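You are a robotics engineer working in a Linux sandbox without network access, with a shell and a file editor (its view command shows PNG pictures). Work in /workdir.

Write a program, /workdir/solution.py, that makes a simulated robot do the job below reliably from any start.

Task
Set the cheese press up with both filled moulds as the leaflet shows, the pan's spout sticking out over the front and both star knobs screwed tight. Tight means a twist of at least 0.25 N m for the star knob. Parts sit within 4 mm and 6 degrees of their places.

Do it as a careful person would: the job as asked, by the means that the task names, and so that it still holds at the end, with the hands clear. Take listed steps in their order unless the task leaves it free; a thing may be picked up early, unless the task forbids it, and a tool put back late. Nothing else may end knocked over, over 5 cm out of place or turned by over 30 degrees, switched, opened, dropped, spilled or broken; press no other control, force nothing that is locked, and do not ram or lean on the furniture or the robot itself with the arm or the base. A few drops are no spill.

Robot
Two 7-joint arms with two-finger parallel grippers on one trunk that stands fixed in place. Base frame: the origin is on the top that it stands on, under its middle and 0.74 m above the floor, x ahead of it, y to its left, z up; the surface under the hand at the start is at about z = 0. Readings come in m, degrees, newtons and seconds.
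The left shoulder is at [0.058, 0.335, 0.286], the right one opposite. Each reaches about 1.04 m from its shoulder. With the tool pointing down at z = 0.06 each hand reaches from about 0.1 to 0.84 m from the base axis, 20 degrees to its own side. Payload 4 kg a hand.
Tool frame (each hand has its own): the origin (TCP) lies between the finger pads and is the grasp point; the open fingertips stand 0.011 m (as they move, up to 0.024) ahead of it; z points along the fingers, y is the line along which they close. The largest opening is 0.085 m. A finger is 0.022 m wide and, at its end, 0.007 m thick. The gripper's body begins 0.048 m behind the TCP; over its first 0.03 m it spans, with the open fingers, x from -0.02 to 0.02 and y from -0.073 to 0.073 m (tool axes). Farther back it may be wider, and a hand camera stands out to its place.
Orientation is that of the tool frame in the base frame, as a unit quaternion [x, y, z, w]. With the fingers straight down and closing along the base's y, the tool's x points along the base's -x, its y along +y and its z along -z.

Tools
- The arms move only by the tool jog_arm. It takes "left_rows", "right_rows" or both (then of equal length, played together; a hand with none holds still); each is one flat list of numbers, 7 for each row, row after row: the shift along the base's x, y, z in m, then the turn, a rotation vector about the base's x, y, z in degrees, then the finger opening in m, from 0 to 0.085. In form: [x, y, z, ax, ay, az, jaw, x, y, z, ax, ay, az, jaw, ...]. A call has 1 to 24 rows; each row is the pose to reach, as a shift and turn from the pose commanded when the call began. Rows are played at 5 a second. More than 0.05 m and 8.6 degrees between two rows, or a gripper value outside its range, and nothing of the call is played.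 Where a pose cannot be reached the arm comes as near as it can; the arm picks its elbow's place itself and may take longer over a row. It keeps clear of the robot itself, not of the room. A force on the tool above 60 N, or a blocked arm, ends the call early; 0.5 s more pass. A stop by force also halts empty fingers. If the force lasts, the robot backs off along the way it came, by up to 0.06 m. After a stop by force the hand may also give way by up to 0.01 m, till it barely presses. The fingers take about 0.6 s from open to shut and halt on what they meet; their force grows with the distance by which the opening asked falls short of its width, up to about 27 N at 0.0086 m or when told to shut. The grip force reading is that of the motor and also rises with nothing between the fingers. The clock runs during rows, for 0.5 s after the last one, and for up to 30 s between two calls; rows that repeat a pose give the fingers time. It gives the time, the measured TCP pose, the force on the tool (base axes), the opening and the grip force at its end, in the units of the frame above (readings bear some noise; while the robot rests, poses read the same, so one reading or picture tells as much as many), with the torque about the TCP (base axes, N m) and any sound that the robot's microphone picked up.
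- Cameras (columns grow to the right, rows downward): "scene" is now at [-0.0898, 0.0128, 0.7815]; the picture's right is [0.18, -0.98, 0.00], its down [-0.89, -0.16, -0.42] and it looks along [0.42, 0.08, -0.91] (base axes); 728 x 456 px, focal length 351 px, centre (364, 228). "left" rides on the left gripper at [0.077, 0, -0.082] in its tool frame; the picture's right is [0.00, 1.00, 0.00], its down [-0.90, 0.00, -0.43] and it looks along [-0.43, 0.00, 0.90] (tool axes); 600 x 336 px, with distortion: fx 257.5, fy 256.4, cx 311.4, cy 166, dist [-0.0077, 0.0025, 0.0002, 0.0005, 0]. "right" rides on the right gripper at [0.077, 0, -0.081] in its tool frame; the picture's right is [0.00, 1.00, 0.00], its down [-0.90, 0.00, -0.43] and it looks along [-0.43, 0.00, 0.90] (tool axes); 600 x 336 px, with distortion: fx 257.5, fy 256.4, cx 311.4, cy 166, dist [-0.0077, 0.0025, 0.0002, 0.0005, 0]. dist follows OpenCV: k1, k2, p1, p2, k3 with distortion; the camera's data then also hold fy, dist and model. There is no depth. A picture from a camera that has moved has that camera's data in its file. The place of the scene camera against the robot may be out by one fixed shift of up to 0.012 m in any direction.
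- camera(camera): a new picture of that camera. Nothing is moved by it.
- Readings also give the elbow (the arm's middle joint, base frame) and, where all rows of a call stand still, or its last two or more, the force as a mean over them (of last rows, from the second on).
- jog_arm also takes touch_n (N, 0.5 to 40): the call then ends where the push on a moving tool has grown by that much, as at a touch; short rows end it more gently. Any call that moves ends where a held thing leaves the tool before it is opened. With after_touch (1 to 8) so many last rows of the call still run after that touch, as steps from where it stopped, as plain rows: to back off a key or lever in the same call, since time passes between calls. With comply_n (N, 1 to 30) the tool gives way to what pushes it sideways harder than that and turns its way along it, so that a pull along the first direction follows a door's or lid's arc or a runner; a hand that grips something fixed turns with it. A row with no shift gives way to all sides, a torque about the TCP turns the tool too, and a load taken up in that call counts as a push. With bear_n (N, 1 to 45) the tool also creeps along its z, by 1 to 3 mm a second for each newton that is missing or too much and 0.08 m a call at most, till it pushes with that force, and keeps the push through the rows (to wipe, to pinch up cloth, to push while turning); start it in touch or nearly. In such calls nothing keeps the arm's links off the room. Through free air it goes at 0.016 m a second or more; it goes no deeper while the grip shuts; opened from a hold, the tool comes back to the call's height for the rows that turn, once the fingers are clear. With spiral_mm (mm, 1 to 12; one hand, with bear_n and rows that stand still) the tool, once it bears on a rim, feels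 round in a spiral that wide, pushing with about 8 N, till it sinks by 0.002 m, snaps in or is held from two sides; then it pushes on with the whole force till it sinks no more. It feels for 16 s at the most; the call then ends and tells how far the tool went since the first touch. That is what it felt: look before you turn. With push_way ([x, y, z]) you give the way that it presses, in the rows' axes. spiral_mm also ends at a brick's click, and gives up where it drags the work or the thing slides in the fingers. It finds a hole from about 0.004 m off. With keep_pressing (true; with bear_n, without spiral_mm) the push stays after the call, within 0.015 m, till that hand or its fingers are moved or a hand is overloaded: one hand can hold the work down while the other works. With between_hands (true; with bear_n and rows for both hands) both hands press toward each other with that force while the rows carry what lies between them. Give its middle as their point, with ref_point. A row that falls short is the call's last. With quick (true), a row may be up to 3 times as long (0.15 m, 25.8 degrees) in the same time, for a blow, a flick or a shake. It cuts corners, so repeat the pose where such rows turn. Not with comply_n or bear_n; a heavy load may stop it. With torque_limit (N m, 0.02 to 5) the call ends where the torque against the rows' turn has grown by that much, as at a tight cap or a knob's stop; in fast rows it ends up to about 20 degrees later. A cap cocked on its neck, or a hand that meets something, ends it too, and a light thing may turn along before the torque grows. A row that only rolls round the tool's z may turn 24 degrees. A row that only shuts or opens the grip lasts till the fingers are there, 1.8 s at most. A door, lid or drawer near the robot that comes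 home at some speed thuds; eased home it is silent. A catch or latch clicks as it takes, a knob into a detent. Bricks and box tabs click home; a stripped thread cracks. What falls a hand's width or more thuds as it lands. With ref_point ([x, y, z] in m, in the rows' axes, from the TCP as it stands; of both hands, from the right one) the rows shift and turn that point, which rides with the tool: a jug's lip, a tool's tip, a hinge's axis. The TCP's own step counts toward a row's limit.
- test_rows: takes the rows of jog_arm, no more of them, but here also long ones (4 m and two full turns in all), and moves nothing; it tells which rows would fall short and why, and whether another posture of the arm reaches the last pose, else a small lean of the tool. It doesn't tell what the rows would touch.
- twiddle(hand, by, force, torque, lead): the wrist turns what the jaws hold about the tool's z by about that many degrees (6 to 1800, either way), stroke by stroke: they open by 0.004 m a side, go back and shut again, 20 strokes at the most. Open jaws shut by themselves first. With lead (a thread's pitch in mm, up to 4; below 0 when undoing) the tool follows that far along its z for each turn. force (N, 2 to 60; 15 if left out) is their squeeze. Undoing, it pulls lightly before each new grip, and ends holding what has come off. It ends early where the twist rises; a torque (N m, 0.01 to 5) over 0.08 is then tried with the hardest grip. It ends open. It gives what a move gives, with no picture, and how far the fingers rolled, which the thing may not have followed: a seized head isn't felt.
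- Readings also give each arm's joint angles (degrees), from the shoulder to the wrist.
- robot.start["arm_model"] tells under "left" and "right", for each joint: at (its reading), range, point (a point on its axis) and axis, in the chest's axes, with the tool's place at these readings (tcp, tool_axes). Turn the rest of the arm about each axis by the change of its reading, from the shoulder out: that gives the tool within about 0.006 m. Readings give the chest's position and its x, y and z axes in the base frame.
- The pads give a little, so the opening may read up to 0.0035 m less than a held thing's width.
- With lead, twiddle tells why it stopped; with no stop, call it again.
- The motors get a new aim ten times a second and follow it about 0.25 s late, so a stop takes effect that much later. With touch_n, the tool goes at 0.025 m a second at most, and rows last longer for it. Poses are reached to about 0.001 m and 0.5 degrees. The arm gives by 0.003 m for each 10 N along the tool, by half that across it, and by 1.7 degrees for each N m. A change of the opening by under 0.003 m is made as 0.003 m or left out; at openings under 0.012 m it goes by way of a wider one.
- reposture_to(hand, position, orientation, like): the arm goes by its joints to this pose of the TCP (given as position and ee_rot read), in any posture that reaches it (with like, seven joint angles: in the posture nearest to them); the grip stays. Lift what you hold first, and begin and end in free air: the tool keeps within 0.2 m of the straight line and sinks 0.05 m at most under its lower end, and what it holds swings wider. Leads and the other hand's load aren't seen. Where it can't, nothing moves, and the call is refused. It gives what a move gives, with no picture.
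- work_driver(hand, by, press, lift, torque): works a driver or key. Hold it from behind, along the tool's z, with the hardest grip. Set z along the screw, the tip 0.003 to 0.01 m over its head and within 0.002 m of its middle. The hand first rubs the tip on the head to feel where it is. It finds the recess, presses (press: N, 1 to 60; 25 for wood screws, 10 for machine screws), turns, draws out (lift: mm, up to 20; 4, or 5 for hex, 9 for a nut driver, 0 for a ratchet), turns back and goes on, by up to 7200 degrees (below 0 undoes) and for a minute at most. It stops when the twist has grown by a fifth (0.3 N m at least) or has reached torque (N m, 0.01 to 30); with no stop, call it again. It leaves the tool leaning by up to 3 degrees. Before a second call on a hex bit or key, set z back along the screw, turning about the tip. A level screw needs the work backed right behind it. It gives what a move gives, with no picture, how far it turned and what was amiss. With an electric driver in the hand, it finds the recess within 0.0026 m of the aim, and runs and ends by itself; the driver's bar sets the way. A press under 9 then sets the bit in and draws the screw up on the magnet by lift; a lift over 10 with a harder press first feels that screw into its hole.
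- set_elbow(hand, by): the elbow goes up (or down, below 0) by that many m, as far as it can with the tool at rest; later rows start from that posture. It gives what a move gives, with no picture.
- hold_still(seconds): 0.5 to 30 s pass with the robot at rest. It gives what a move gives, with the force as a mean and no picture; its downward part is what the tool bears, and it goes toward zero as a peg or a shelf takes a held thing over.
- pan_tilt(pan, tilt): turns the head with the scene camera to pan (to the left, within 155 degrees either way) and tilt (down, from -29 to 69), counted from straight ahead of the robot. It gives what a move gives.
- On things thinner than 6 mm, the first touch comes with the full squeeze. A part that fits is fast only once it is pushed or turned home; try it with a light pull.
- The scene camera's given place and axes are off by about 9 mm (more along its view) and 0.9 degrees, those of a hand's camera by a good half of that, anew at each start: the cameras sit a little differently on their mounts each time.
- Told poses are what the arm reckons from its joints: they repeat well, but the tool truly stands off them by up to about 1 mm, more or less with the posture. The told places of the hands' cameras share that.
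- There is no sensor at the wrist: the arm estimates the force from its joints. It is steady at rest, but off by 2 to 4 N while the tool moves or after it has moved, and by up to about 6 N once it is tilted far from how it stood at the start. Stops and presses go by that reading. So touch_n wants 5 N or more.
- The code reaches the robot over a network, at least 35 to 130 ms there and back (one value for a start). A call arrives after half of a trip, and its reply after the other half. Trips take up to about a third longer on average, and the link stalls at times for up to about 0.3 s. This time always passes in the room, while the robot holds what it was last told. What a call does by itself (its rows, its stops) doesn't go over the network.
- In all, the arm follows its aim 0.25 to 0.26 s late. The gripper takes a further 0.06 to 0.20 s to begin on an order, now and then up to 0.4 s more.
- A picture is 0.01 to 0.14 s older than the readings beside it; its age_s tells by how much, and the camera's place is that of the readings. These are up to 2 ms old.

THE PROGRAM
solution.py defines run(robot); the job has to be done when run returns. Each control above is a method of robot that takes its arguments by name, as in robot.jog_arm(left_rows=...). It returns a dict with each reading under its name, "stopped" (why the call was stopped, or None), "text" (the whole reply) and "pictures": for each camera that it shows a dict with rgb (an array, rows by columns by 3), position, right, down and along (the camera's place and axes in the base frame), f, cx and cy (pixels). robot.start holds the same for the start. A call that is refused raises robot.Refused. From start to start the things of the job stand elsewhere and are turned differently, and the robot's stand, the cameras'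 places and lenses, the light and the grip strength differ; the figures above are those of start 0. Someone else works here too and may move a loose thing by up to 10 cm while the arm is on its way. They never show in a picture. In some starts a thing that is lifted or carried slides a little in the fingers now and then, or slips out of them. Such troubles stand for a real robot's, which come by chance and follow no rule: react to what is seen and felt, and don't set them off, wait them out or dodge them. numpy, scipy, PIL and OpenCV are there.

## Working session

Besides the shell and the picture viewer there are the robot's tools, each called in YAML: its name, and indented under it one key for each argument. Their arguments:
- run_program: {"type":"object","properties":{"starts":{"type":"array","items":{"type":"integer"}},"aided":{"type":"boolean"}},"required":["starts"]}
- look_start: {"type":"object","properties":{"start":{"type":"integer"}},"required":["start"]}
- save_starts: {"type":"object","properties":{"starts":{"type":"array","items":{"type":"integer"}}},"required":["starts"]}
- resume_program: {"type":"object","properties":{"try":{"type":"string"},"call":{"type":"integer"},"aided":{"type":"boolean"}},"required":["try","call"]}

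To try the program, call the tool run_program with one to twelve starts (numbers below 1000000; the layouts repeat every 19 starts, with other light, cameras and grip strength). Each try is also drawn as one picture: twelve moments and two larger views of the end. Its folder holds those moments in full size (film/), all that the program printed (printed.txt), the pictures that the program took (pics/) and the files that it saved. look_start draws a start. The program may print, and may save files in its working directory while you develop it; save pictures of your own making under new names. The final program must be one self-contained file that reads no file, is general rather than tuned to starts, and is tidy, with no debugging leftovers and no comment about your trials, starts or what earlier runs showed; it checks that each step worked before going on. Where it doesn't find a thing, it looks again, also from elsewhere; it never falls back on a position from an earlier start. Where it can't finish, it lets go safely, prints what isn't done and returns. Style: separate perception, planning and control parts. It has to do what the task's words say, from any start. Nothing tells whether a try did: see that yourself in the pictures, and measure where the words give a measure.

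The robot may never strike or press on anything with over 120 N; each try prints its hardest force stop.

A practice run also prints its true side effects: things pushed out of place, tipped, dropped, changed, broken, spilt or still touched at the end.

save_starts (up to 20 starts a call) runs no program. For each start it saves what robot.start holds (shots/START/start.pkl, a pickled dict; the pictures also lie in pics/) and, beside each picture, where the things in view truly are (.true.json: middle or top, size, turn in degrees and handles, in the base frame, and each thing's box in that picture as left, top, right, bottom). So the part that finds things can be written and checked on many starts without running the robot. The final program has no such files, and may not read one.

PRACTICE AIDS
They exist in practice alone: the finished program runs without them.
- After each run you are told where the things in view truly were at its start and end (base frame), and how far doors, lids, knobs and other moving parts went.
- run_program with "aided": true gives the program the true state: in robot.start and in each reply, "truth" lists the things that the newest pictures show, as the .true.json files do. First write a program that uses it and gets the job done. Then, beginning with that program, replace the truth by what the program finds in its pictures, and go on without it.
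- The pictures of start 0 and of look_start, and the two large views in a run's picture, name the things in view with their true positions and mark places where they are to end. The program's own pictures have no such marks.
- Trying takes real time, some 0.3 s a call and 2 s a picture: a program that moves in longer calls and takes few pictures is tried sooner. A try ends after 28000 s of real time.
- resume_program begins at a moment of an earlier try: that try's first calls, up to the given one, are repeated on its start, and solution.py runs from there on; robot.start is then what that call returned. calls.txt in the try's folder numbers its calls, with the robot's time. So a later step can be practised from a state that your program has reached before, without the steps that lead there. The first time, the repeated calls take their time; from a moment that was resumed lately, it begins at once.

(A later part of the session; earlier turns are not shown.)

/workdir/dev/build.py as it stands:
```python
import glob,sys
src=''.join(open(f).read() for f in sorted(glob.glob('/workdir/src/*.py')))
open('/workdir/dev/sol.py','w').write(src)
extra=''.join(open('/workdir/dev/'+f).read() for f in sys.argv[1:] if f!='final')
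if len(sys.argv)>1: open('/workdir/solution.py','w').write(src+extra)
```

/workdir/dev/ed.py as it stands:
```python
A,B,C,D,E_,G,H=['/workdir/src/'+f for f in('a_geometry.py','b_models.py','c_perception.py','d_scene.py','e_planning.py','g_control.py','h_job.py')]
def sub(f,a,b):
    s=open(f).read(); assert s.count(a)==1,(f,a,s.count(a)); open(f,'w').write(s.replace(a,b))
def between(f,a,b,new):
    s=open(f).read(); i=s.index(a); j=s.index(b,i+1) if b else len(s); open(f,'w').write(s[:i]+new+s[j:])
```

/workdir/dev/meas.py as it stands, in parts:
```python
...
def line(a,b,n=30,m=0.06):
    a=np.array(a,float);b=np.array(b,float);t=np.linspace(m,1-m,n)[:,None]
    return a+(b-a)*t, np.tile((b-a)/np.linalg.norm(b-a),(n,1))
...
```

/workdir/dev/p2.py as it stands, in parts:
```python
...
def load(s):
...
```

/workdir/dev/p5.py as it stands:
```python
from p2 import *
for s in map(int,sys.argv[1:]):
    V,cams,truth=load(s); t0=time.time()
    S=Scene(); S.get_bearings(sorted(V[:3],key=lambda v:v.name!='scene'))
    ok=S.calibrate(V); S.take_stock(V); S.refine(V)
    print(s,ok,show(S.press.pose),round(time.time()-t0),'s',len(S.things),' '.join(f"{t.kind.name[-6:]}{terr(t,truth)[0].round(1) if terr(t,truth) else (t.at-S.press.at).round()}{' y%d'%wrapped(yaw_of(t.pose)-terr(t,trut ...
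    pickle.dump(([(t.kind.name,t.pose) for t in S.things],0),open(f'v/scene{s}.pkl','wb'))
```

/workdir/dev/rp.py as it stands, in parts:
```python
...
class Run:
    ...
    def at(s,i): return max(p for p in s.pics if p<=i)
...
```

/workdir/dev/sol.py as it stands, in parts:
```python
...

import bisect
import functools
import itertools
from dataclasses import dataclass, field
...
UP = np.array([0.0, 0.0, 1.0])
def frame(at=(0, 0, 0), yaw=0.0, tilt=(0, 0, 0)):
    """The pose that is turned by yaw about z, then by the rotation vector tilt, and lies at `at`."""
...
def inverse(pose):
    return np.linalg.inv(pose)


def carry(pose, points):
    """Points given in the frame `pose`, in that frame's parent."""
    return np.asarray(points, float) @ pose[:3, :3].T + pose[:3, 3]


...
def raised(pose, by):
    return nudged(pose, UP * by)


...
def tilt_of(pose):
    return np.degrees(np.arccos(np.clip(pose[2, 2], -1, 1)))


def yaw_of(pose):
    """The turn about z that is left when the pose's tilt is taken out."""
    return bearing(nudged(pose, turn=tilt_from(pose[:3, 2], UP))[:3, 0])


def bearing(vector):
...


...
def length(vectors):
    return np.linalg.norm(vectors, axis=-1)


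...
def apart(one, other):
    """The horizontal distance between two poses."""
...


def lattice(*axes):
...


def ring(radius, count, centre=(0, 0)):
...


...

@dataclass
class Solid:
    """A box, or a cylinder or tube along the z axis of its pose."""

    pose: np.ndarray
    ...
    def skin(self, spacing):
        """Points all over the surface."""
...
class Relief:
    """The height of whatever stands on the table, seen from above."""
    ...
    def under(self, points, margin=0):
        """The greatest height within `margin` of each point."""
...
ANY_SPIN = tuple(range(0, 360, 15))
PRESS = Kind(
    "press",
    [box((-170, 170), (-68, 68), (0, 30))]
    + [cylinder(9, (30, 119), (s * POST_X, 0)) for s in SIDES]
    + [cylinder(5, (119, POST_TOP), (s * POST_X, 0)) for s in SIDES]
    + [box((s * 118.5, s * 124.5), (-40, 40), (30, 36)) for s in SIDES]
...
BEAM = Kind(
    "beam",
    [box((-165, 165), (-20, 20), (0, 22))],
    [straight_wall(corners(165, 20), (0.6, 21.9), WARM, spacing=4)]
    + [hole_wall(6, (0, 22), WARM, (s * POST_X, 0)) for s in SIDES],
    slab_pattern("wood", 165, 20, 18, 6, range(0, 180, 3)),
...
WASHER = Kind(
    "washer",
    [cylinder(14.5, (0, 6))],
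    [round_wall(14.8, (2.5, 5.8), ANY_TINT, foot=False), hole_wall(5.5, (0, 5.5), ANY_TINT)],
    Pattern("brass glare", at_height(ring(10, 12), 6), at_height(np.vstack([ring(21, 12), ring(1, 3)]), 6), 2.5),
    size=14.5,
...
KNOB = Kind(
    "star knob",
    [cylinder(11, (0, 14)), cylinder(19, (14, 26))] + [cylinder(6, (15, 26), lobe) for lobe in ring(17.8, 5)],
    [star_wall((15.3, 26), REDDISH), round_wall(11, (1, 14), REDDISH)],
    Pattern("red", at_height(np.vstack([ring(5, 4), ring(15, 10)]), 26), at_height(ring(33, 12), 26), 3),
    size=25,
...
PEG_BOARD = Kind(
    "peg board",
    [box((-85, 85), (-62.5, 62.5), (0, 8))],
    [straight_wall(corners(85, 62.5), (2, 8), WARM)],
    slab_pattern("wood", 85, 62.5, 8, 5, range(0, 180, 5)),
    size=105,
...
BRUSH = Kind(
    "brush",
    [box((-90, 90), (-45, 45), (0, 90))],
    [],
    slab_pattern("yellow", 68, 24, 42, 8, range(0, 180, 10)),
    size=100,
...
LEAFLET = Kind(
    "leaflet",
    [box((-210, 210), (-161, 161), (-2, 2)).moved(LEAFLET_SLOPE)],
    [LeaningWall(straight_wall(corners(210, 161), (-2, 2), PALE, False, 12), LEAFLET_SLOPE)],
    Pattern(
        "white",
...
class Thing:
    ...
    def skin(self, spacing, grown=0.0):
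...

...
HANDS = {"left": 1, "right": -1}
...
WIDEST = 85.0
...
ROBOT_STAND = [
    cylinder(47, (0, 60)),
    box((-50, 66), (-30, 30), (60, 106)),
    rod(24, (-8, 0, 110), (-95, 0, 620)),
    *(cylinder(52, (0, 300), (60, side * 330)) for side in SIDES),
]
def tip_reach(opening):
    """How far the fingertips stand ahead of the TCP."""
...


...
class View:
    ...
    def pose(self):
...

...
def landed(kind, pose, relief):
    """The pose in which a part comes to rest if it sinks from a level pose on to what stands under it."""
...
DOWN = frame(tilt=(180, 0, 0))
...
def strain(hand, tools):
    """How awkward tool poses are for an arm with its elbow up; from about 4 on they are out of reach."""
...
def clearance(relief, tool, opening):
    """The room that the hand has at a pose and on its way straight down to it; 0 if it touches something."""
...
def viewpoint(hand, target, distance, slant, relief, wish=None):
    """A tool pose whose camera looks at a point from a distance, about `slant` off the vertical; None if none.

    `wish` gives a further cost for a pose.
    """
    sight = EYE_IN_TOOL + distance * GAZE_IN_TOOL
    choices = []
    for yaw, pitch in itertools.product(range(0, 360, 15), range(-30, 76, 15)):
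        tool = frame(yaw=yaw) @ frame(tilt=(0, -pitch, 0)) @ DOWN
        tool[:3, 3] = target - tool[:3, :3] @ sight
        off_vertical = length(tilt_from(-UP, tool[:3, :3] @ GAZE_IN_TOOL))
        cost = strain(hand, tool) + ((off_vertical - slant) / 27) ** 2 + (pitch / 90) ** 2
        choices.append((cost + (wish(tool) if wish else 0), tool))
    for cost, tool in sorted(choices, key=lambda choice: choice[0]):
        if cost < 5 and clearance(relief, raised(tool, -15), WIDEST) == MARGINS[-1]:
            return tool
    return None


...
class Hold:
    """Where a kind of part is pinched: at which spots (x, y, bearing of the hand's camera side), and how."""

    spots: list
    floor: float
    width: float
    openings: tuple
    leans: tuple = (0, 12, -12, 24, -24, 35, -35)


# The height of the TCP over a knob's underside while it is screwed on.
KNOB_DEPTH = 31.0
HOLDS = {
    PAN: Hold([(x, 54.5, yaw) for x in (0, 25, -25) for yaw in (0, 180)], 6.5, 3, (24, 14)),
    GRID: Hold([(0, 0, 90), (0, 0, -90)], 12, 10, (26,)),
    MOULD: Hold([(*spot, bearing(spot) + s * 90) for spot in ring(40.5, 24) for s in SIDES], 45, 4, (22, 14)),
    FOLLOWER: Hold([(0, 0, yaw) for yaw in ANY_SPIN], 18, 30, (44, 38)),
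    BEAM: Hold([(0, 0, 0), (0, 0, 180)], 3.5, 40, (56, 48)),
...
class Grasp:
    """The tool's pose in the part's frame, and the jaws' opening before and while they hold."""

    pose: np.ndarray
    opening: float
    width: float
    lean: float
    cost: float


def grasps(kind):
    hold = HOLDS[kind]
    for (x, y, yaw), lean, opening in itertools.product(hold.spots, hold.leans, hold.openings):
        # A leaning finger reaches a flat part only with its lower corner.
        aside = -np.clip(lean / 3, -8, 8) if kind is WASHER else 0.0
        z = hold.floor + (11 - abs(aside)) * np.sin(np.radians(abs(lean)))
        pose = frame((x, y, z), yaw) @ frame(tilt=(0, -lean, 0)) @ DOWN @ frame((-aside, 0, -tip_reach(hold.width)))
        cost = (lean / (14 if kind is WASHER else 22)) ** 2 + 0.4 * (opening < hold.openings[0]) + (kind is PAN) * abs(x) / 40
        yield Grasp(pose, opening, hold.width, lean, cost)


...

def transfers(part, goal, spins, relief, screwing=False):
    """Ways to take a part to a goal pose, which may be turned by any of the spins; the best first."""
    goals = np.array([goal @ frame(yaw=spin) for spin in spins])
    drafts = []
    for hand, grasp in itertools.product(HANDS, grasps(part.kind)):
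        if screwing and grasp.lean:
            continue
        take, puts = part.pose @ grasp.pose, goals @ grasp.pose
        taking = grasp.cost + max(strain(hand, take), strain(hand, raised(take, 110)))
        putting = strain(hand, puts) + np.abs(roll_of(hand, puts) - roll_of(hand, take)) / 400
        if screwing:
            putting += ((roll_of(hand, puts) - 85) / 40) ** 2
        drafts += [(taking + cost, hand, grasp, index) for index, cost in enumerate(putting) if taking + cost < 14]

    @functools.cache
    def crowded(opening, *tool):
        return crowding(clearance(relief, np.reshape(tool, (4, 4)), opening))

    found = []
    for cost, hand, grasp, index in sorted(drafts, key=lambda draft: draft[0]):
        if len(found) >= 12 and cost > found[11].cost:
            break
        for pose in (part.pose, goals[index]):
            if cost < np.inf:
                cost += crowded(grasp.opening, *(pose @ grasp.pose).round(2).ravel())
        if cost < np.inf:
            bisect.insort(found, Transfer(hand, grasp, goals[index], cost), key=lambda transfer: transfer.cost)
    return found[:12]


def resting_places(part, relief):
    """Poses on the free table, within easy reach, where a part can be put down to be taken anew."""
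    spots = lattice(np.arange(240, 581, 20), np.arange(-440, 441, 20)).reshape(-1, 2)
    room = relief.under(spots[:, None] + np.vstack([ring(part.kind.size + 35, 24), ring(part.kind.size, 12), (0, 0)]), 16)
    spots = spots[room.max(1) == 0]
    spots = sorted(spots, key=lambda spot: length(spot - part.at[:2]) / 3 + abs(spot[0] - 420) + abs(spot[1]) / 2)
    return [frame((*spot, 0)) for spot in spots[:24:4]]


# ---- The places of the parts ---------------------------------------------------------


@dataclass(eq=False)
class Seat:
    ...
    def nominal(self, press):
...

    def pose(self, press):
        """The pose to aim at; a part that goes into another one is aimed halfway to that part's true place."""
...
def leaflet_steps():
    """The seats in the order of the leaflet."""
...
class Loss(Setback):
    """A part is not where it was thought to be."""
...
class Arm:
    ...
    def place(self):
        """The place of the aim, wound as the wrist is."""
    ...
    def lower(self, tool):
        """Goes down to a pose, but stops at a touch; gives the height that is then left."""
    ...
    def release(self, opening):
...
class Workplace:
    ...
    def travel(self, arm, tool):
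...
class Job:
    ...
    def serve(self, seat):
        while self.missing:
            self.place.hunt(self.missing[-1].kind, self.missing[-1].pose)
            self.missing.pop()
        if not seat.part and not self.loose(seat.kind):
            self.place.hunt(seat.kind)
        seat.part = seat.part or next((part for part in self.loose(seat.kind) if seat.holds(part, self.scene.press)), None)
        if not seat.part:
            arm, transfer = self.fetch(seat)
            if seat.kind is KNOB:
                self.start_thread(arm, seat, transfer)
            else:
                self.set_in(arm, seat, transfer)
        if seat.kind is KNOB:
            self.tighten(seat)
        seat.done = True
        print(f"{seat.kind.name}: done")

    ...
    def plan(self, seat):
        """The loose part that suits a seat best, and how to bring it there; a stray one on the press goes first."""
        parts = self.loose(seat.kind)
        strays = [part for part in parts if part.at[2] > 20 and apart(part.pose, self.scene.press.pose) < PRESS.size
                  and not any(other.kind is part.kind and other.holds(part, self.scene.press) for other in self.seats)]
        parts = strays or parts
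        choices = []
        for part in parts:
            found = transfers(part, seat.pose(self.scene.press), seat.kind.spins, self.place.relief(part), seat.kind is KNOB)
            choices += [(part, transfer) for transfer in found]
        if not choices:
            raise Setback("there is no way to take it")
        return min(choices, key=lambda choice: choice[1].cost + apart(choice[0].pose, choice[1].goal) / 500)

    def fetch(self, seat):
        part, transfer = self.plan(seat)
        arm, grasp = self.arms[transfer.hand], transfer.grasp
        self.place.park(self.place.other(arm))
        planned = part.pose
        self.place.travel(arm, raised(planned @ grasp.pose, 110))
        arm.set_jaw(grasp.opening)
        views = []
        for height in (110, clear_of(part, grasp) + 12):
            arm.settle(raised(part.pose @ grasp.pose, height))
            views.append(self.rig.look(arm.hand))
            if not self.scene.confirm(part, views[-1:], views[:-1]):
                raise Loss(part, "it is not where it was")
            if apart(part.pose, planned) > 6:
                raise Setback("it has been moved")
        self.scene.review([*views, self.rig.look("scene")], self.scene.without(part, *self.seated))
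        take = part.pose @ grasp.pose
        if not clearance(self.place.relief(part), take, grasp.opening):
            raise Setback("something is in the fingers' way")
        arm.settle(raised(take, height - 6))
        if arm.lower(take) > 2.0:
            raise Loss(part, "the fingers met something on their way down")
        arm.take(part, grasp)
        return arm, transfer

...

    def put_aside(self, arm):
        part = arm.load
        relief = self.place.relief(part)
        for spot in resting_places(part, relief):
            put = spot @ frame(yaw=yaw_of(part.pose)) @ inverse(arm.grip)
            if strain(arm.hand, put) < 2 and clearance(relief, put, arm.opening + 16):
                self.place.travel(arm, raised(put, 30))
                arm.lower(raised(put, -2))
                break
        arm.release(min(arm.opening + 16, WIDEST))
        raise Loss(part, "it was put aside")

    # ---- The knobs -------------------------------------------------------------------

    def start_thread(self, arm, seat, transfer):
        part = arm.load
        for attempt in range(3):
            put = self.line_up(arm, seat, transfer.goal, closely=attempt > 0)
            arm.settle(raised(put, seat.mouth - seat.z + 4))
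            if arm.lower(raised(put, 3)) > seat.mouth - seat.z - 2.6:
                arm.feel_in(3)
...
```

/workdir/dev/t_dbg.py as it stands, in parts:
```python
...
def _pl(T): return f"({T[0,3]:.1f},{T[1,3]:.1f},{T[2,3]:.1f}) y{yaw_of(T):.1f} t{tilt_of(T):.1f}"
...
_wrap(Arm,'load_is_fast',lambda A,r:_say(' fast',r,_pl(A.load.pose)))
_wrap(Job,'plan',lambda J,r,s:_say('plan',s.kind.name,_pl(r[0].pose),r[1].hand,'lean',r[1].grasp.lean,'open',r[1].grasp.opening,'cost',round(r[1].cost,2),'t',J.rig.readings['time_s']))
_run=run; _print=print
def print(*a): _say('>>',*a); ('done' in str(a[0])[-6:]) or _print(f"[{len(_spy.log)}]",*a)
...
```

```bash
cd /workdir && ls runs/*/survey.pkl | tr '\n' ' '; (python dev/p5.py 2 3 4 8 | cut -c1-560 > /tmp/a.txt) & python dev/p5.py 9 12 0 1 | cut -c1-560; wait; cat /tmp/a.txt
```

```text
runs/011_start2/survey.pkl runs/011_start3/survey.pkl runs/012_start1/survey.pkl runs/012_start10/survey.pkl runs/012_start12/survey.pkl runs/012_start2/survey.pkl runs/012_start3/survey.pkl runs/012_start4/survey.pkl runs/012_start8/survey.pkl runs/012_start9/survey.pkl 9 True (264.9,200.0,0.0) yaw -90.0 tilt 0.0 30 s 15 press[0. 0. 0.] brush[ 395. -520.    0.] eaflet[-1.1 -2.3  0. ]  board[ 176. -110.    0.] beam[0.8 0.7 0. ] ey pan[-0.4  0.1  0. ] y0 g grid[-0.1  0.1  0. ]  mould[-0.7 -0.7  0. ]  mould[-0.4 -0.8  0. ] llower[-0.  -0.8  0. ] llower[ 0.2 -0.9  0. ] r knob[-0.5  0.2  0. ] r knob[-0.4 -0.5  0. ] washer[-0. -0.  0.] washer[ 0.7 -0.3  0. ]
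12 True (315.6,150.1,0.0) yaw -90.0 tilt 0.0 31 s 15 press[0. 0. 0.] brush[ 400. -542.    0.] eaflet[ 1.6 -4.5  0. ]  board[ 176. -110.    0.] beam[1.5 0.7 0. ] ey pan[1.  0.8 0. ] y0 g grid[0.7 0.5 0. ]  mould[0.7 0.1 0. ]  mould[-0.4 -0.9  0. ] llower[ 0.9 -0.9  0. ] llower[ 0.6 -1.   0. ] r knob[0.4 0.1 0. ] r knob[ 1.1 -0.3  0. ] washer[ 0.8 -0.1  1.3]t30 washer[-0.2  0.6  0. ]
2 True (314.7,50.3,0.0) yaw -90.0 tilt 0.0 30 s 15 press[0. 0. 0.] brush[ 401. -538.    0.] eaflet[-1.  -2.3  0. ]  board[ 176. -110.    0.] beam[0.5 0.7 0. ] ey pan[-0.3  0.8  0. ] y0 g grid[-0.2  1.2  0. ]  mould[0.2 0.2 0. ]  mould[-0.7  0.1  0. ] llower[0.4 0.6 0. ] llower[ 0.8 -0.5  0. ] r knob[-0.7  0.9  0. ] r knob[-0.9  0.2  0. ] washer[-0.5  0.1  0. ] washer[-0.2  0.1  0.7]t22
3 True (315.1,249.7,0.0) yaw -90.0 tilt 0.0 30 s 15 press[0. 0. 0.] brush[ 401. -530.    0.] eaflet[-0.1 -4.6  0. ]  board[ 176. -110.    0.] beam[1.5 0.4 0. ] ey pan[0.1 0.1 0. ] y0 g grid[0.6 0.5 0. ]  mould[-0.2 -1.3  0. ]  mould[-0.3 -0.6  0. ] llower[ 1.3 -1.5  0. ] llower[ 0.3 -0.5  0. ] r knob[ 0.3 -0.3  0. ] r knob[-0.6 -0.4  0. ] washer[0.4 0.1 0. ] washer[1.3 0.7 0. ]
4 True (315.4,-50.0,0.0) yaw -90.0 tilt 0.0 30 s 15 press[0. 0. 0.] brush[ 401. -526.    0.] eaflet[ 0.2 -0.2  0. ]  board[ 175. -110.    0.] beam[ 1.4 -0.2  0. ] ey pan[1.7 0.7 0. ] y0 g grid[1.2 0.3 0. ]  mould[-0.   0.1  0. ]  mould[-0.3 -0.5  0. ] llower[ 0.9 -0.8  0. ] llower[ 0.2 -0.2  0. ] r knob[-0.   0.2  0. ] r knob[ 0.3 -1.   0. ] washer[-0.1 -0.3  0. ] washer[ 0.9 -0.1  0. ]
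8 True (315.3,-149.5,0.0) yaw -90.1 tilt 0.0 31 s 15 press[0. 0. 0.] brush[ 401. -523.    0.] eaflet[-0.3 -3.2  0. ]  board[ 175. -110.    0.] beam[2.2 1.  0. ] ey pan[1.4 1.6 0. ] y0 g grid[1.1 1.1 0. ]  mould[-0.2  0.   0. ]  mould[-0.1  0.2  0. ] llower[0.6 0.2 0. ] llower[0.2 0.  0. ] r knob[-0.3  0.2  0. ] r knob[0.  0.2 0. ] washer[0.  0.8 0. ] washer[0.5 0.6 0. ]Traceback (most recent call last):
  File "/workdir/dev/p5.py", line 3, in <module>
    V,cams,truth=load(s); t0=time.time()
                 ~~~~^^^
  File "/workdir/dev/p2.py", line 5, in load
    f=sorted(glob.glob(f'runs/*_start{s}/survey.pkl'))[-1]; L=pickle.load(open(f,'rb'))
      ~~~~~~~~~~~~~~~~~~~~~~~~~~~~~~~~~~~~~~~~~~~~~~~~^^^^
IndexError: list index out of range
```

```bash
cd /workdir/dev && python - <<'E'
from ed import *
sub(E_,'''@dataclass
class Transfer:
    """Which hand takes a part by which grasp to which pose."""
''','''def cross_grasps(part):
    """Grasps across a small part that lies on its side, with the fingers closing along a level line."""
    if part.kind not in WAISTS or tilt_of(part.pose) < 30:
        return
    hold, (waist, depth) = HOLDS[part.kind], WAISTS[part.kind]
    middle = frame(carry(part.pose, UP * waist), bearing(part.pose[:3, 2]))
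    for share, yaw, opening in itertools.product((0.35, 0.5, 0.65), (0, 180), hold.openings):
        tool = middle @ frame(yaw=yaw, tilt=(0, share * tilt_of(part.pose), 0)) @ DOWN
        tool = tool @ frame((0, 0, depth - tip_reach(hold.width)))
        cost = 4 * abs(share - 0.5) + 0.4 * (opening < hold.openings[0])
        yield Grasp(inverse(part.pose) @ tool, opening, hold.width, cost)


@dataclass
class Transfer:
    """Which hand takes a part by which grasp to which pose."""
''')
sub(E_,'''

@dataclass
class Grasp:''','''
# For parts on their side: the height at which they are pinched, and how far the fingertips reach past it.
WAISTS = {WASHER: (3.0, 5.0), KNOB: (20.0, 8.0)}


@dataclass
class Grasp:''')
sub(E_,"    lean: float\n    cost: float\n\n\ndef grasps(kind):\n    hold = HOLDS[kind]\n","    cost: float\n\n\ndef grasps(kind, upright=False):\n    hold = HOLDS[kind]\n")
sub(E_,"itertools.product(hold.spots, hold.leans, hold.openings)","itertools.product(hold.spots, (0,) if upright else LEANS, hold.openings)")
sub(E_,"    leans: tuple = (0, 12, -12, 24, -24, 35, -35)\n\n\n","\n\nLEANS = (0, 12, -12, 24, -24, 35, -35)\n\n")
sub(E_,"yield Grasp(pose, opening, hold.width, lean, cost)","yield Grasp(pose, opening, hold.width, cost)")
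between(E_,"def transfers(","        take, puts",'''def transfers(part, choice, goal, spins, relief, screwing=False):
    """Ways to take a part by one of a choice of grasps to a goal, which may be turned by any of the spins."""
    goals = np.array([goal @ frame(yaw=spin) for spin in spins])
    drafts = []
    for hand, grasp in itertools.product(HANDS, choice):
''')
between(E_,"def resting_places","# ---- The places",'''def resting_places(part, relief):
    """Poses just over the free table, within easy reach, where a part can be put down to be taken anew."""
    spots = lattice(np.arange(200, 621, 20), np.arange(-500, 501, 20)).reshape(-1, 2)
    room = relief.under(spots[:, None] + np.vstack([ring(part.kind.size + 25, 24), ring(part.kind.size / 2, 12)]), 16)
    spots = spots[room.max(1) == 0]
    poses = []
    for spot in sorted(spots, key=lambda spot: length(spot - part.at[:2]) + abs(spot[0] - 420) + abs(spot[1]) / 3):
        if len(poses) < 5 and all(length(spot - pose[:2, 3]) > 70 for pose in poses):
            poses.append(frame((*spot, 10)))
    return poses


''')
between(H,"        choices = []\n","    def fetch",'''        kind, screwing = seat.kind, seat.kind is KNOB
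        reliefs = {part: self.place.relief(part) for part in parts}
        goal = seat.pose(self.scene.press)
        choices = [(part, transfer) for part in parts if tilt_of(part.pose) < 40
                   for transfer in transfers(part, grasps(kind, screwing), goal, kind.spins, reliefs[part], screwing)]
        choices = choices or [
            (part, transfer) for part in parts for spot in resting_places(part, reliefs[part])[:3]
            for transfer in transfers(part, [*grasps(kind), *cross_grasps(part)], spot, ANY_SPIN, reliefs[part])
        ]
        if not choices:
            raise Loss(parts[0], "there is no way to take it")
        return min(choices, key=lambda choice: choice[1].cost + apart(choice[0].pose, choice[1].goal) / 500)

''')
sub(H,'''"""The loose part that suits a seat best, and how to bring it there; a stray one on the press goes first."""''','''"""The loose part that suits a seat best, and how to bring it there, or else to a place on the way.

        A part that has strayed on to the press goes first.
        """''')
sub(H,'''            if seat.kind is KNOB:
                self.start_thread(arm, seat, transfer)
            else:
''','''            if transfer.goal[2, 3] < seat.z - 10:
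                self.put_down(arm, transfer.goal)
            elif seat.kind is KNOB:
                self.start_thread(arm, seat, transfer)
            else:
''')
between(H,"    def put_aside(self","    # ---- The knobs",'''    def put_down(self, arm, goal):
        """Sets the load on the table and gives it up, so that it is looked for and taken anew."""
        put = goal @ inverse(arm.grip)
        self.place.travel(arm, raised(put, 20))
        arm.lower(raised(put, -16))
        self.let_go(arm)

    def put_aside(self, arm):
        """Puts the load on a free spot, or else straight down."""
        part = arm.load
        relief = self.place.relief(part)
        for spot, spin in itertools.product(resting_places(part, relief), (0, 45, -45, 90, -90)):
            goal = spot @ frame(yaw=yaw_of(part.pose) + spin)
            put = goal @ inverse(arm.grip)
            if strain(arm.hand, put) < 1.5 and clearance(relief, put, min(arm.opening + 14, WIDEST)):
                with contextlib.suppress(OutOfReach):
                    self.put_down(arm, goal)
        arm.lower(raised(arm.aim, -part.skin(20)[:, 2].min() - 5))
        self.let_go(arm)

    @staticmethod
    def let_go(arm):
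        part = arm.load
        arm.release(min(arm.opening + 14, WIDEST))
        raise Loss(part, "it was put down to be taken anew")

''')
sub(A,"import bisect\n","import bisect\nimport contextlib\n")
sub('/workdir/dev/t_dbg.py',"'lean',r[1].grasp.lean,","'lean',round(tilt_of(r[1].grasp.pose@DOWN)),'to',_pl(r[1].goal),")
E
python build.py t_dbg.py; cat > q3.py <<'E'
"graspability of a washer / fallen knob round the assembled press"
from rp import *
R=Run('015_start0'); S=R.S; P=S.press
seats=leaflet_steps()
fixed=[t for t in S.things if t.kind in (PRESS,PEG_BOARD,BRUSH,LEAFLET)]+[Thing(s.kind,s.nominal(P)) for s in seats[:7]]
S.things=fixed
rel=Relief(ROBOT_STAND+S.room()+[q for t in fixed for q in t.solids])
low=Relief([q for t in fixed if t.kind is not BEAM for q in t.solids])
G_=list(grasps(WASHER))
goal=seats[7].nominal(P)
t0=time.time()
for y in range(-100,101,12):
    row=''
    for x in range(0,215,12):
        w=Thing(WASHER,landed(WASHER,P.pose@frame((x,y,0)),low))
        if tilt_of(w.pose)>25: row+=' .'; continue
        T=transfers(w,G_,goal,ANY_SPIN,rel)
        row+=' '+(str(min(9,int(T[0].cost))) if T else 'X')
    print(f'{y:5d}',row)
print(time.time()-t0)
E
timeout 550 python q3.py
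```

```text
 -100  X 2 3 3 3 3 3 2 1 1 1 1 1 1 1 1 1 1
  -88  . . . X X 8 3 3 3 3 1 1 1 1 1 1 1 1
  -76  3 5 . . . . . . . . . . . . . . 1 0
  -64  X X . . . . . . . . . . . . . . 1 0
  -52  X X X . . . . X X . . X X 4 . . 1 1
  -40  . . . . . . . . . . . X X 6 . . 5 1
  -28  . . . . . . . . . . . X X X . . 5 3
  -16  . . . . . . . . . . . . . . . . 5 4
   -4  . . . . X X . . . . . . . . . . 5 4
    8  . . X . X X . . . . . . . . . . 5 3
   20  . . . . . . . . . . . . . X . . 6 3
   32  . . . . . . . . . . . X X 8 . . 6 2
   44  . . . . . . . . . X . X X 4 . . 6 1
   56  . . . . . . . . . 1 . 8 4 3 . . 1 0
   68  . . . . . . . . . . . 1 1 1 . . 1 0
   80  . . . . . . . . . . . . . . . 1 1 0
   92  1 1 1 1 1 1 1 1 1 1 0 0 0 0 0 0 0 0
31.20883584022522
```

```bash
cd /workdir && python -c "import solution"
```

```text
(no output)
```

run_program:
  starts: [23,24,25,26,27,28,29,31]
  aided: true

```text
start 23: the program ran to its end; ended at 622 s after 483 calls; force stops 0; side effects: none; picture: runs/017_start23/film.png
truly, at the start (base frame, m): whey pan middle [0.334, 0.289, 0.011], turned -111.0 degrees; draining grid middle [0.587, 0.254, 0.015], turned -101.0 degrees; filled cheese mould middle [0.173, -0.314, 0.031], turned -75.0 degrees; wooden follower middle [0.182, -0.034, 0.02], turned 146.0 degrees; thick washer middle [0.491, -0.019, 0.003], turned 34.0 degrees; filled cheese mould middle [0.344, -0.473, 0.031], turned -55.0 degrees; wooden follower middle [0.352, -0.34, 0.02], turned -41.0 degrees; press beam middle [0.592, 0.091, 0.011], turned -177.0 degrees; star knob middle [0.508, -0.138, 0.022], turned -103.0 degrees; star knob middle [0.484, -0.344, 0.014], turned -19.0 degrees; leaflet middle [0.692, -0.22, 0.133],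 turned -90.0 degrees
truly, at the end (base frame, m): whey pan middle [0.302, -0.051, 0.041], turned -90.0 degrees; draining grid middle [0.316, -0.051, 0.049], turned -90.0 degrees; filled cheese mould middle [0.317, -0.107, 0.071], turned -60.0 degrees; wooden follower middle [0.182, -0.034, 0.02], turned 146.0 degrees; thick washer middle [0.491, -0.019, 0.003], turned 34.0 degrees; filled cheese mould middle [0.315, 0.005, 0.071], turned 20.0 degrees; wooden follower middle [0.315, 0.005, 0.098], turned 19.0 degrees; thick washer middle [0.124, -0.405, 0.003], turned 108.0 degrees; press beam middle [0.592, 0.091, 0.011], turned -177.0 degrees; star knob middle [0.508, -0.138, 0.022], turned -103.0 degrees; star knob middle [0.484, -0.344, 0.014], turned -19.0 degrees
[160] draining grid: it does not sit in its place
[484] Giving up: a follower is nowhere to be seen
[484] Not done: follower, beam, washer, washer, star knob, star knob
cpu 108 calls 484

start 24: the program ran to its end; ended at 1119 s after 565 calls; force stops 0; side effects: none; picture: runs/017_start24/film.png
truly, at the start (base frame, m): whey pan middle [0.268, 0.278, 0.011], turned -87.0 degrees; draining grid middle [0.493, 0.237, 0.015], turned -87.0 degrees; filled cheese mould middle [0.242, -0.275, 0.031], turned 14.0 degrees; wooden follower middle [0.437, -0.319, 0.02], turned -97.0 degrees; thick washer middle [0.456, -0.038, 0.003], turned 77.0 degrees; filled cheese mould middle [0.231, -0.387, 0.031], turned -85.0 degrees; wooden follower middle [0.358, -0.436, 0.02], turned -14.0 degrees; thick washer middle [0.474, 0.071, 0.003], turned -152.0 degrees; press beam middle [0.61, 0.237, 0.011], turned -94.0 degrees; star knob middle [0.493, -0.138, 0.022], turned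 -96.0 degrees; star knob middle [0.531, -0.225, 0.022], turned -159.0 degrees; leaflet middle [0.695, -0.198, 0.133], turned -89.0 degrees
truly, at the end (base frame, m): whey pan middle [0.302, -0.049, 0.041], turned -90.0 degrees; draining grid middle [0.317, -0.048, 0.049], turned -89.0 degrees; filled cheese mould middle [0.316, 0.007, 0.071], turned 45.0 degrees; wooden follower middle [0.316, 0.006, 0.098], turned -53.0 degrees; thick washer middle [0.316, -0.19, 0.144], turned 77.0 degrees; filled cheese mould middle [0.317, -0.105, 0.071], turned -32.0 degrees; wooden follower middle [0.316, -0.105, 0.098], turned 45.0 degrees; thick washer middle [0.314, 0.091, 0.144], turned -176.0 degrees; press beam middle [0.315, -0.051, 0.13], turned -90.0 degrees; star knob middle [0.315, -0.192, 0.16], turned -15.0 degrees; star knob middle [0.313, 0.089, 0.16], turned -59.0 degrees
[544] star knob: screwing was stopped: the grip shut on nothing
[545] star knob: the right arm was stopped: stopped in row 2 (right hand): the held thing left the tool; the commanded pose is now the measured one
[566] The press is set up.
cpu 89 calls 566

start 25: the program ran to its end; ended at 1133 s after 583 calls; force stops 0; side effects: none; picture: runs/017_start25/film.png
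truly, at the start (base frame, m): whey pan middle [0.189, 0.577, 0.011], turned -61.0 degrees; draining grid middle [0.435, 0.621, 0.015], turned -90.0 degrees; filled cheese mould middle [0.18, 0.075, 0.031], turned -67.0 degrees; wooden follower middle [0.322, -0.012, 0.02], turned -106.0 degrees; thick washer middle [0.702, 0.435, 0.003], turned -170.0 degrees; filled cheese mould middle [0.185, -0.163, 0.031], turned -43.0 degrees; wooden follower middle [0.332, -0.125, 0.02], turned 110.0 degrees; thick washer middle [0.199, 0.249, 0.003], turned -49.0 degrees; press beam middle [0.556, 0.548, 0.011], turned -91.0 degrees; star knob middle [0.501, 0.181, 0.022], turned 121.0 degrees; star knob middle [0.457, -0.04, 0.014], turned -82.0 degrees; leaflet middle [0.686, 0.069, 0.133], turned -87.0 degrees
truly, at the end (base frame, m): whey pan middle [0.301, 0.25, 0.041], turned -90.0 degrees; draining grid middle [0.316, 0.251, 0.049], turned -90.0 degrees; filled cheese mould middle [0.316, 0.306, 0.071], turned -6.0 degrees; wooden follower middle [0.316, 0.306, 0.098], turned -60.0 degrees; thick washer middle [0.315, 0.111, 0.144], turned 128.0 degrees; filled cheese mould middle [0.315, 0.195, 0.071], turned -44.0 degrees; wooden follower middle [0.316, 0.194, 0.098], turned 139.0 degrees; press beam middle [0.315, 0.251, 0.13], turned -90.0 degrees; star knob middle [0.314, 0.391, 0.16], turned -150.0 degrees; star knob middle [0.314, 0.108, 0.16], turned -30.0 degrees
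[584] The press is set up.
cpu 97 calls 584

start 26: the program ran to its end; ended at 1203 s after 674 calls; force stops 0; side effects: none; picture: runs/017_start26/film.png
truly, at the start (base frame, m): whey pan middle [0.31, 0.382, 0.011], turned -102.0 degrees; draining grid middle [0.557, 0.407, 0.015], turned -154.0 degrees; filled cheese mould middle [0.21, -0.203, 0.031], turned -108.0 degrees; wooden follower middle [0.397, -0.287, 0.02], turned -28.0 degrees; thick washer middle [0.356, -0.189, 0.003], turned -18.0 degrees; filled cheese mould middle [0.246, -0.355, 0.031], turned -99.0 degrees; wooden follower middle [0.376, -0.426, 0.02], turned -122.0 degrees; thick washer middle [0.509, -0.223, 0.003], turned 103.0 degrees; press beam middle [0.579, 0.191, 0.011], turned -174.0 degrees; star knob middle [0.494, -0.029, 0.022], turned -84.0 degrees; star knob middle [0.514, -0.1, 0.022], turned -90.0 degrees; leaflet middle [0.671, -0.084, 0.133], turned -87.0 degrees
truly, at the end (base frame, m): whey pan middle [0.3, 0.049, 0.041], turned -90.0 degrees; draining grid middle [0.315, 0.05, 0.049], turned 90.0 degrees; filled cheese mould middle [0.316, 0.106, 0.071], turned -78.0 degrees; wooden follower middle [0.315, 0.105, 0.098], turned 21.0 degrees; thick washer middle [0.315, 0.189, 0.144], turned -33.0 degrees; filled cheese mould middle [0.316, -0.006, 0.071], turned -70.0 degrees; wooden follower middle [0.315, -0.006, 0.098], turned -47.0 degrees; thick washer middle [0.315, -0.089, 0.144], turned 132.0 degrees; press beam middle [0.315, 0.049, 0.13], turned 90.0 degrees; star knob middle [0.315, -0.092, 0.16], turned -4.0 degrees; star knob middle [0.315, 0.188, 0.16], turned -1.0 degrees
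[94] whey pan: it is not where it was
[134] whey pan: the whey pan slipped out of the left hand
[438] washer: the washer slipped out of the left hand
[675] The press is set up.
cpu 106 calls 675

start 27: the program ran to its end; ended at 92 s after 74 calls; force stops 1, the hardest at 81 N; side effects: none; picture: runs/017_start27/film.png
truly, at the start (base frame, m): whey pan middle [0.194, 0.14, 0.011], turned -64.0 degrees; draining grid middle [0.48, 0.179, 0.015], turned -65.0 degrees; filled cheese mould middle [0.18, -0.39, 0.031], turned -135.0 degrees; wooden follower middle [0.445, -0.421, 0.02], turned 104.0 degrees; thick washer middle [0.21, -0.204, 0.003], turned 17.0 degrees; filled cheese mould middle [0.305, -0.498, 0.031], turned -94.0 degrees; wooden follower middle [0.416, -0.526, 0.02], turned 12.0 degrees; thick washer middle [0.409, -0.255, 0.003], turned -8.0 degrees; press beam middle [0.642, 0.179, 0.011], turned -100.0 degrees; star knob middle [0.491, -0.232, 0.022], turned -85.0 degrees; star knob middle [0.514, -0.3, 0.022], turned -90.0 degrees; leaflet middle [0.683, -0.301, 0.133], turned -86.0 degrees
truly, at the end (base frame, m): whey pan middle [0.194, 0.14, 0.011], turned -64.0 degrees; draining grid middle [0.48, 0.179, 0.015], turned -65.0 degrees; filled cheese mould middle [0.18, -0.39, 0.031], turned -135.0 degrees; wooden follower middle [0.445, -0.421, 0.02], turned 104.0 degrees; thick washer middle [0.21, -0.204, 0.003], turned 17.0 degrees; filled cheese mould middle [0.305, -0.498, 0.031], turned -94.0 degrees; wooden follower middle [0.416, -0.526, 0.02], turned 12.0 degrees; thick washer middle [0.409, -0.255, 0.003], turned -8.0 degrees; press beam middle [0.642, 0.179, 0.011], turned -100.0 degrees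; star knob middle [0.491, -0.232, 0.022], turned -85.0 degrees; star knob middle [0.514, -0.3, 0.022], turned -90.0 degrees
[72] Giving up: the right arm was stopped: stopped in row 2 (right hand): the force on the tool passed its limit at 81 N (the readings are from after the stop); the commanded pose is now the measured one
[75] Not done: whey pan, draining grid, cheese mould, cheese mould, follower, follower, beam, washer, washer, star knob, star knob
cpu 10 calls 75

start 28: the program ran to its end; ended at 1102 s after 583 calls; force stops 0; side effects: none; picture: runs/017_start28/film.png
truly, at the start (base frame, m): whey pan middle [0.232, 0.564, 0.011], turned -90.0 degrees; draining grid middle [0.41, 0.543, 0.015], turned -97.0 degrees; filled cheese mould middle [0.113, -0.007, 0.031], turned -106.0 degrees; wooden follower middle [0.243, -0.067, 0.02], turned 157.0 degrees; thick washer middle [0.394, 0.269, 0.003], turned 143.0 degrees; filled cheese mould middle [0.12, -0.131, 0.031], turned -162.0 degrees; wooden follower middle [0.364, -0.06, 0.02], turned 175.0 degrees; thick washer middle [0.356, 0.076, 0.003], turned -47.0 degrees; press beam middle [0.547, 0.53, 0.011], turned 98.0 degrees; star knob middle [0.45, 0.115, 0.022], turned -89.0 degrees; star knob middle [0.452, 0.039, 0.022], turned 85.0 degrees; leaflet middle [0.626, 0.111, 0.133], turned -96.0 degrees
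truly, at the end (base frame, m): whey pan middle [0.251, 0.199, 0.041], turned -90.0 degrees; draining grid middle [0.266, 0.2, 0.049], turned -90.0 degrees; filled cheese mould middle [0.266, 0.255, 0.071], turned -107.0 degrees; wooden follower middle [0.266, 0.143, 0.098], turned -174.0 degrees; filled cheese mould middle [0.267, 0.144, 0.071], turned -178.0 degrees; wooden follower middle [0.265, 0.255, 0.098], turned -174.0 degrees; thick washer middle [0.266, 0.339, 0.144], turned -32.0 degrees; press beam middle [0.265, 0.199, 0.13], turned 90.0 degrees; star knob middle [0.263, 0.059, 0.16], turned -62.0 degrees; star knob middle [0.265, 0.342, 0.16], turned -163.0 degrees
[248] follower: it is not where it was
[584] The press is set up.
cpu 95 calls 584

start 29: the program ran to its end; ended at 1166 s after 606 calls; force stops 0; side effects: none; picture: runs/017_start29/film.png
truly, at the start (base frame, m): whey pan middle [0.16, 0.077, 0.011], turned -97.0 degrees; draining grid middle [0.377, 0.178, 0.015], turned -73.0 degrees; filled cheese mould middle [0.231, -0.403, 0.031], turned -70.0 degrees; wooden follower middle [0.404, -0.386, 0.02], turned 94.0 degrees; thick washer middle [0.433, -0.259, 0.011], turned -141.0 degrees; filled cheese mould middle [0.317, -0.582, 0.031], turned 25.0 degrees; wooden follower middle [0.523, -0.452, 0.02], turned -177.0 degrees; thick washer middle [0.466, -0.088, 0.003], turned 47.0 degrees; press beam middle [0.587, 0.136, 0.011], turned -99.0 degrees; star knob middle [0.528, -0.231, 0.022], turned -87.0 degrees; star knob middle [0.514, -0.3, 0.022], turned -90.0 degrees
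truly, at the end (base frame, m): whey pan middle [0.301, -0.15, 0.041], turned -90.0 degrees; draining grid middle [0.315, -0.15, 0.049], turned -90.0 degrees; filled cheese mould middle [0.315, -0.205, 0.071], turned -30.0 degrees; wooden follower middle [0.316, -0.093, 0.098], turned 140.0 degrees; thick washer middle [0.315, -0.289, 0.144], turned -125.0 degrees; filled cheese mould middle [0.315, -0.093, 0.071], turned 116.0 degrees; wooden follower middle [0.315, -0.205, 0.098], turned -132.0 degrees; thick washer middle [0.316, -0.01, 0.144], turned 63.0 degrees; press beam middle [0.315, -0.15, 0.13], turned -90.0 degrees; star knob middle [0.316, -0.012, 0.16], turned 27.0 degrees; star knob middle [0.315, -0.292, 0.16], turned -5.0 degrees
[323] beam: it is not where it was
[607] The press is set up.
cpu 102 calls 607

start 31: the program ran to its end; ended at 1176 s after 616 calls; force stops 0; side effects: none; picture: runs/017_start31/film.png
truly, at the start (base frame, m): whey pan middle [0.298, 0.486, 0.011], turned -78.0 degrees; draining grid middle [0.469, 0.419, 0.015], turned 87.0 degrees; filled cheese mould middle [0.382, -0.079, 0.031], turned -72.0 degrees; wooden follower middle [0.347, -0.337, 0.02], turned -23.0 degrees; thick washer middle [0.114, 0.129, 0.003], turned 91.0 degrees; filled cheese mould middle [0.152, -0.162, 0.031], turned -99.0 degrees; wooden follower middle [0.519, -0.239, 0.02], turned 134.0 degrees; thick washer middle [0.425, 0.061, 0.01], turned 21.0 degrees; press beam middle [0.584, 0.486, 0.011], turned 94.0 degrees; star knob middle [0.519, 0.039, 0.022], turned -168.0 degrees; star knob middle [0.506, -0.106, 0.014], turned 18.0 degrees; leaflet middle [0.677, 0.054, 0.133], turned -90.0 degrees
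truly, at the end (base frame, m): whey pan middle [0.301, 0.15, 0.041], turned -90.0 degrees; draining grid middle [0.315, 0.149, 0.049], turned 90.0 degrees; filled cheese mould middle [0.316, 0.206, 0.071], turned -46.0 degrees; wooden follower middle [0.316, 0.094, 0.098], turned 36.0 degrees; filled cheese mould middle [0.316, 0.093, 0.071], turned -116.0 degrees; wooden follower middle [0.316, 0.206, 0.098], turned -166.0 degrees; thick washer middle [0.314, 0.289, 0.144], turned 69.0 degrees; press beam middle [0.316, 0.151, 0.13], turned 90.0 degrees; star knob middle [0.313, 0.01, 0.16], turned -107.0 degrees; star knob middle [0.317, 0.291, 0.16], turned 123.0 degrees
[339] beam: it is not where it was
[617] The press is set up.
cpu 100 calls 617
```

```bash
cd /workdir; cat > dev/tj.py <<'E'
"python tj.py RUN a b : arm states"
import pickle,sys,numpy as np
np.set_printoptions(suppress=True,linewidth=200,precision=0)
L=pickle.load(open(f'/workdir/runs/{sys.argv[1]}/log.pkl','rb'))
for i in range(int(sys.argv[2]),int(sys.argv[3])+1):
    n,k,r=L[i-1]
    if n in('test_rows','hold_still','camera') or not isinstance(r,dict): continue
    h=k.get('hand') or ('left' if 'left_rows' in k else 'right')
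    print(i,n,h,len(k.get(h+'_rows',[]))//7,np.array(r[h+'_position'])*1000,np.array(r[h+'_joint angles']),'elb',np.array(r[h+'_elbow'])*1000,'w',round(r[h+'_gripper_width']*1000,1),r[h+'_ft_force'],(r['stopped'] or '')[:60])
E
python dev/tj.py 017_start27 55 75; awk -F'[][]' '$2>=515 && $2<=566' runs/017_start24/trace.txt | cut -c1-190; head -20 runs/017_start23/trace.txt | cut -c1-100; grep -n "grid" runs/017_start23/trace.txt | cut -c1-200
```

```text
56 jog_arm right 8 [ 502. -139.  329.] [-18.  21. -56.  88.  21.  66. -11.] elb [ 199. -383.  679.] w 85.1 [-0.2, -1.5, -0.4] 
60 jog_arm right 10 [ 311. -157.  260.] [-50.  28. -96. 115.  17.  61.  53.] elb [ 172. -485.  661.] w 85.1 [-1.1, 1.2, 0.7] 
64 jog_arm right 4 [ 303. -254.  156.] [-42.  22. -74. 131.  29.  46.  39.] elb [ 164. -438.  679.] w 85.1 [-0.7, 0.7, 0.7] 
68 jog_arm right 12 [ 328. -249.  157.] [-26.  12. -48. 130.  14.  39. -29.] elb [ 134. -373.  698.] w 85.1 [43.6, -15.9, -11.1] 
72 jog_arm right 9 [ 327. -251.  160.] [-28.  11. -48. 130.  11.  39. -24.] elb [ 126. -374.  699.] w 85.1 [-1.0, -0.8, -0.2] stopped in row 2 (right hand): the force on the tool passed 
73 jog_arm right 3 [ 326. -251.  211.] [-34.   3. -50. 124.   2.  50. -14.] elb [  71. -347.  706.] w 85.1 [0.5, -1.1, 0.3] 
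75 jog_arm right 9 [ 292. -610.  300.] [-65.   9. -18.  98.   3.  73.  -3.] elb [  83. -393.  701.] w 85.1 [-0.9, -0.3, -0.3] 
[516]  held True (315.6,90.1,172.2) y15.2 t0.2 ['0.69/40', '0.55/16'] err[1.6 0.1 0.2] tilt 0.2/0 slack [-0.4  0.4  0.2]
[520]  held True (315.7,90.1,172.2) y15.1 t0.2 ['0.69/40', '0.55/16', '0.39/4'] err[1.7 0.  0.2] tilt 0.2/0 slack [-0.4  0.4  0.2]
[522]   * jog_arm ['stopped in row 2 (right hand): the force on the tool changed by as much as was asked; the commanded pose now l'] [313.2  89.3 186.6] [-0.8, -0.8, -0.8]
[522]  lower left 5.2 [-0.2  0.8] [-0.8 -0.8 -0.8]
[525]   * jog_arm ['stopped in row 6 (right hand): the force on the tool changed by as much as was asked; the commanded pose now l'] [315.8  91.7 185.7] [-2.7, -3.2, -0.4]
[526]  fast True (314.4,89.4,154.2) y-159.9 t0.0
[534]   * twiddle ['fingers rolled: 720.0', 'strokes: 6'] [315.   91.7 185.3] [-0.8, 0.5, 0.2]
[538]  lower left 0.4 [0.1 0.4] [-0.5  1.2  0.1]
[539]   * twiddle ['fingers rolled: 720.0', 'strokes: 6'] [315.1  91.4 181.5] [-1.8, -0.4, 0.2]
[543]  lower left 0.8 [ 0.1 -0.4] [-0.6 -0.4 -0.2]
[544]   * twiddle ['fingers rolled: 161.0', 'strokes: 7', 'stopped: the grip shut on nothing'] [281.5  90.3 168.7] [-3.1, -0.8, 0.6]
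[544] >> star knob: screwing was stopped: the grip shut on nothing
[545]   * jog_arm ['stopped in row 2 (right hand): the held thing left the tool; the commanded pose is now the measured one'] [281.8  89.8 194.2] [-1.9, -0.5, -1.3]
[545] >> star knob: the right arm was stopped: stopped in row 2 (right hand): the held thing left the tool; the commanded pose is now the measured one
[553]  lower left -0.2 [0.2 0.5] [-1.   0.  -0.5]
[554]   * twiddle ['fingers rolled: 257.0', 'strokes: 4', 'stopped: the twist at the wrist rose to the torque asked for'] [315.   91.7 175. ] [-1.3, 1.9, -2.1]
[558]   * twiddle ['fingers rolled: 1.0', 'strokes: 2', 'stopped: the twist at the wrist rose to the torque asked for'] [316.8  91.  178.5] [0.0, 0.4, -0.6]
[563] >> star knob: done
[566] >> The press is set up.
[83]  find leaflet (691.9,-219.2,0.0) y-89.9 t0.0
[83]  find peg board (490.8,-160.2,0.0) y90.0 t0.0
[83]  find beam (592.9,90.4,0.0) y2.9 t0.0
[83]  find whey pan (348.9,284.5,0.0) y-111.1 t0.0
[83]  find draining grid (588.3,254.0,0.0) y79.2 t0.0
[83]  find cheese mould (173.0,-314.0,0.0) y0.0 t0.0
[83]  find cheese mould (343.5,-473.6,0.0) y0.0 t0.0
[83]  find follower (353.1,-340.9,0.0) y0.0 t0.0
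[83]  find follower None
[83]  find star knob (509.8,-138.3,8.0) y22.6 t0.0
[83]  find star knob (485.0,-343.2,0.0) y-36.7 t0.0
[83]  find washer (491.9,-19.0,0.0) y0.0 t0.0
[83]  find washer None
[83] plan whey pan (349.3,284.4,0.0) y-111.1 t0.0 left lean 0 to (315.5,-50.1,30.0) y-90.1 t0.0 open
[91]  confirm whey pan True (348.8,284.7,0.0) y-110.9 t0.0 ['0.81/52'] err[1.8 0.7 0. ] tilt 0.0/0
[96]  confirm whey pan True (348.2,282.4,0.0) y-110.9 t0.0 ['0.81/37'] err[ 1.1 -1.6  0. ] tilt 0.0/
[102]  lower left -0.1 [0.5 0.1] [-1.6  0.9  1.4]
[103]  take 2.8 [ -5.8  36.7 -23.2 124.6  34.4  25.1  65.9]
[110]  held True (317.1,-50.6,51.0) y-90.4 t0.5 ['0.58/19', '0.92/118'] err[ 1.  -1.4 -0.1] tilt 0.5
[114]  lower left -0.3 [-0.1 -0.8] [-0.8 -0.8 -2.2]
5:[83]  find draining grid (588.3,254.0,0.0) y79.2 t0.0
23:[121] plan draining grid (588.2,254.1,0.0) y79.2 t0.0 left lean 0 to (315.4,-50.4,34.0) y90.1 t0.0 open 26 cost 0.19 t 178.3
24:[129]  confirm draining grid True (588.0,254.2,0.0) y79.1 t0.0 ['0.96/150'] err[1.  0.2 0. ] tilt 0.0/0
25:[134]  confirm draining grid True (587.8,254.1,0.0) y79.2 t0.0 ['0.80/114'] err[0.8 0.1 0. ] tilt 0.0/0
32:[160]  confirm draining grid True (316.4,-52.7,34.0) y89.7 t0.0 ['0.72/62', '0.84/48'] err[0.4 0.3 0. ] tilt 0.0/0
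33:[160] >> draining grid: it does not sit in its place
34:[181]  find draining grid (316.8,-52.6,34.0) y89.2 t0.0
35:[181] plan draining grid (316.8,-52.6,34.0) y89.2 t0.0 right lean 0 to (315.4,-50.4,34.0) y90.1 t0.0 open 26 cost 0.06 t 268.5
36:[189]  confirm draining grid True (316.8,-53.0,34.0) y89.6 t0.0 ['0.74/81'] err[0.8 0.  0. ] tilt 0.0/0
37:[194]  confirm draining grid True (316.8,-52.8,34.0) y89.7 t0.0 ['0.82/45'] err[0.8 0.2 0. ] tilt 0.0/0
42:[217]  confirm draining grid True (316.5,-51.0,34.0) y90.3 t0.0 ['0.80/87', '0.86/55'] err[ 0.5 -0.   0. ] tilt 0.0/0
43:[217] >> draining grid: done
```

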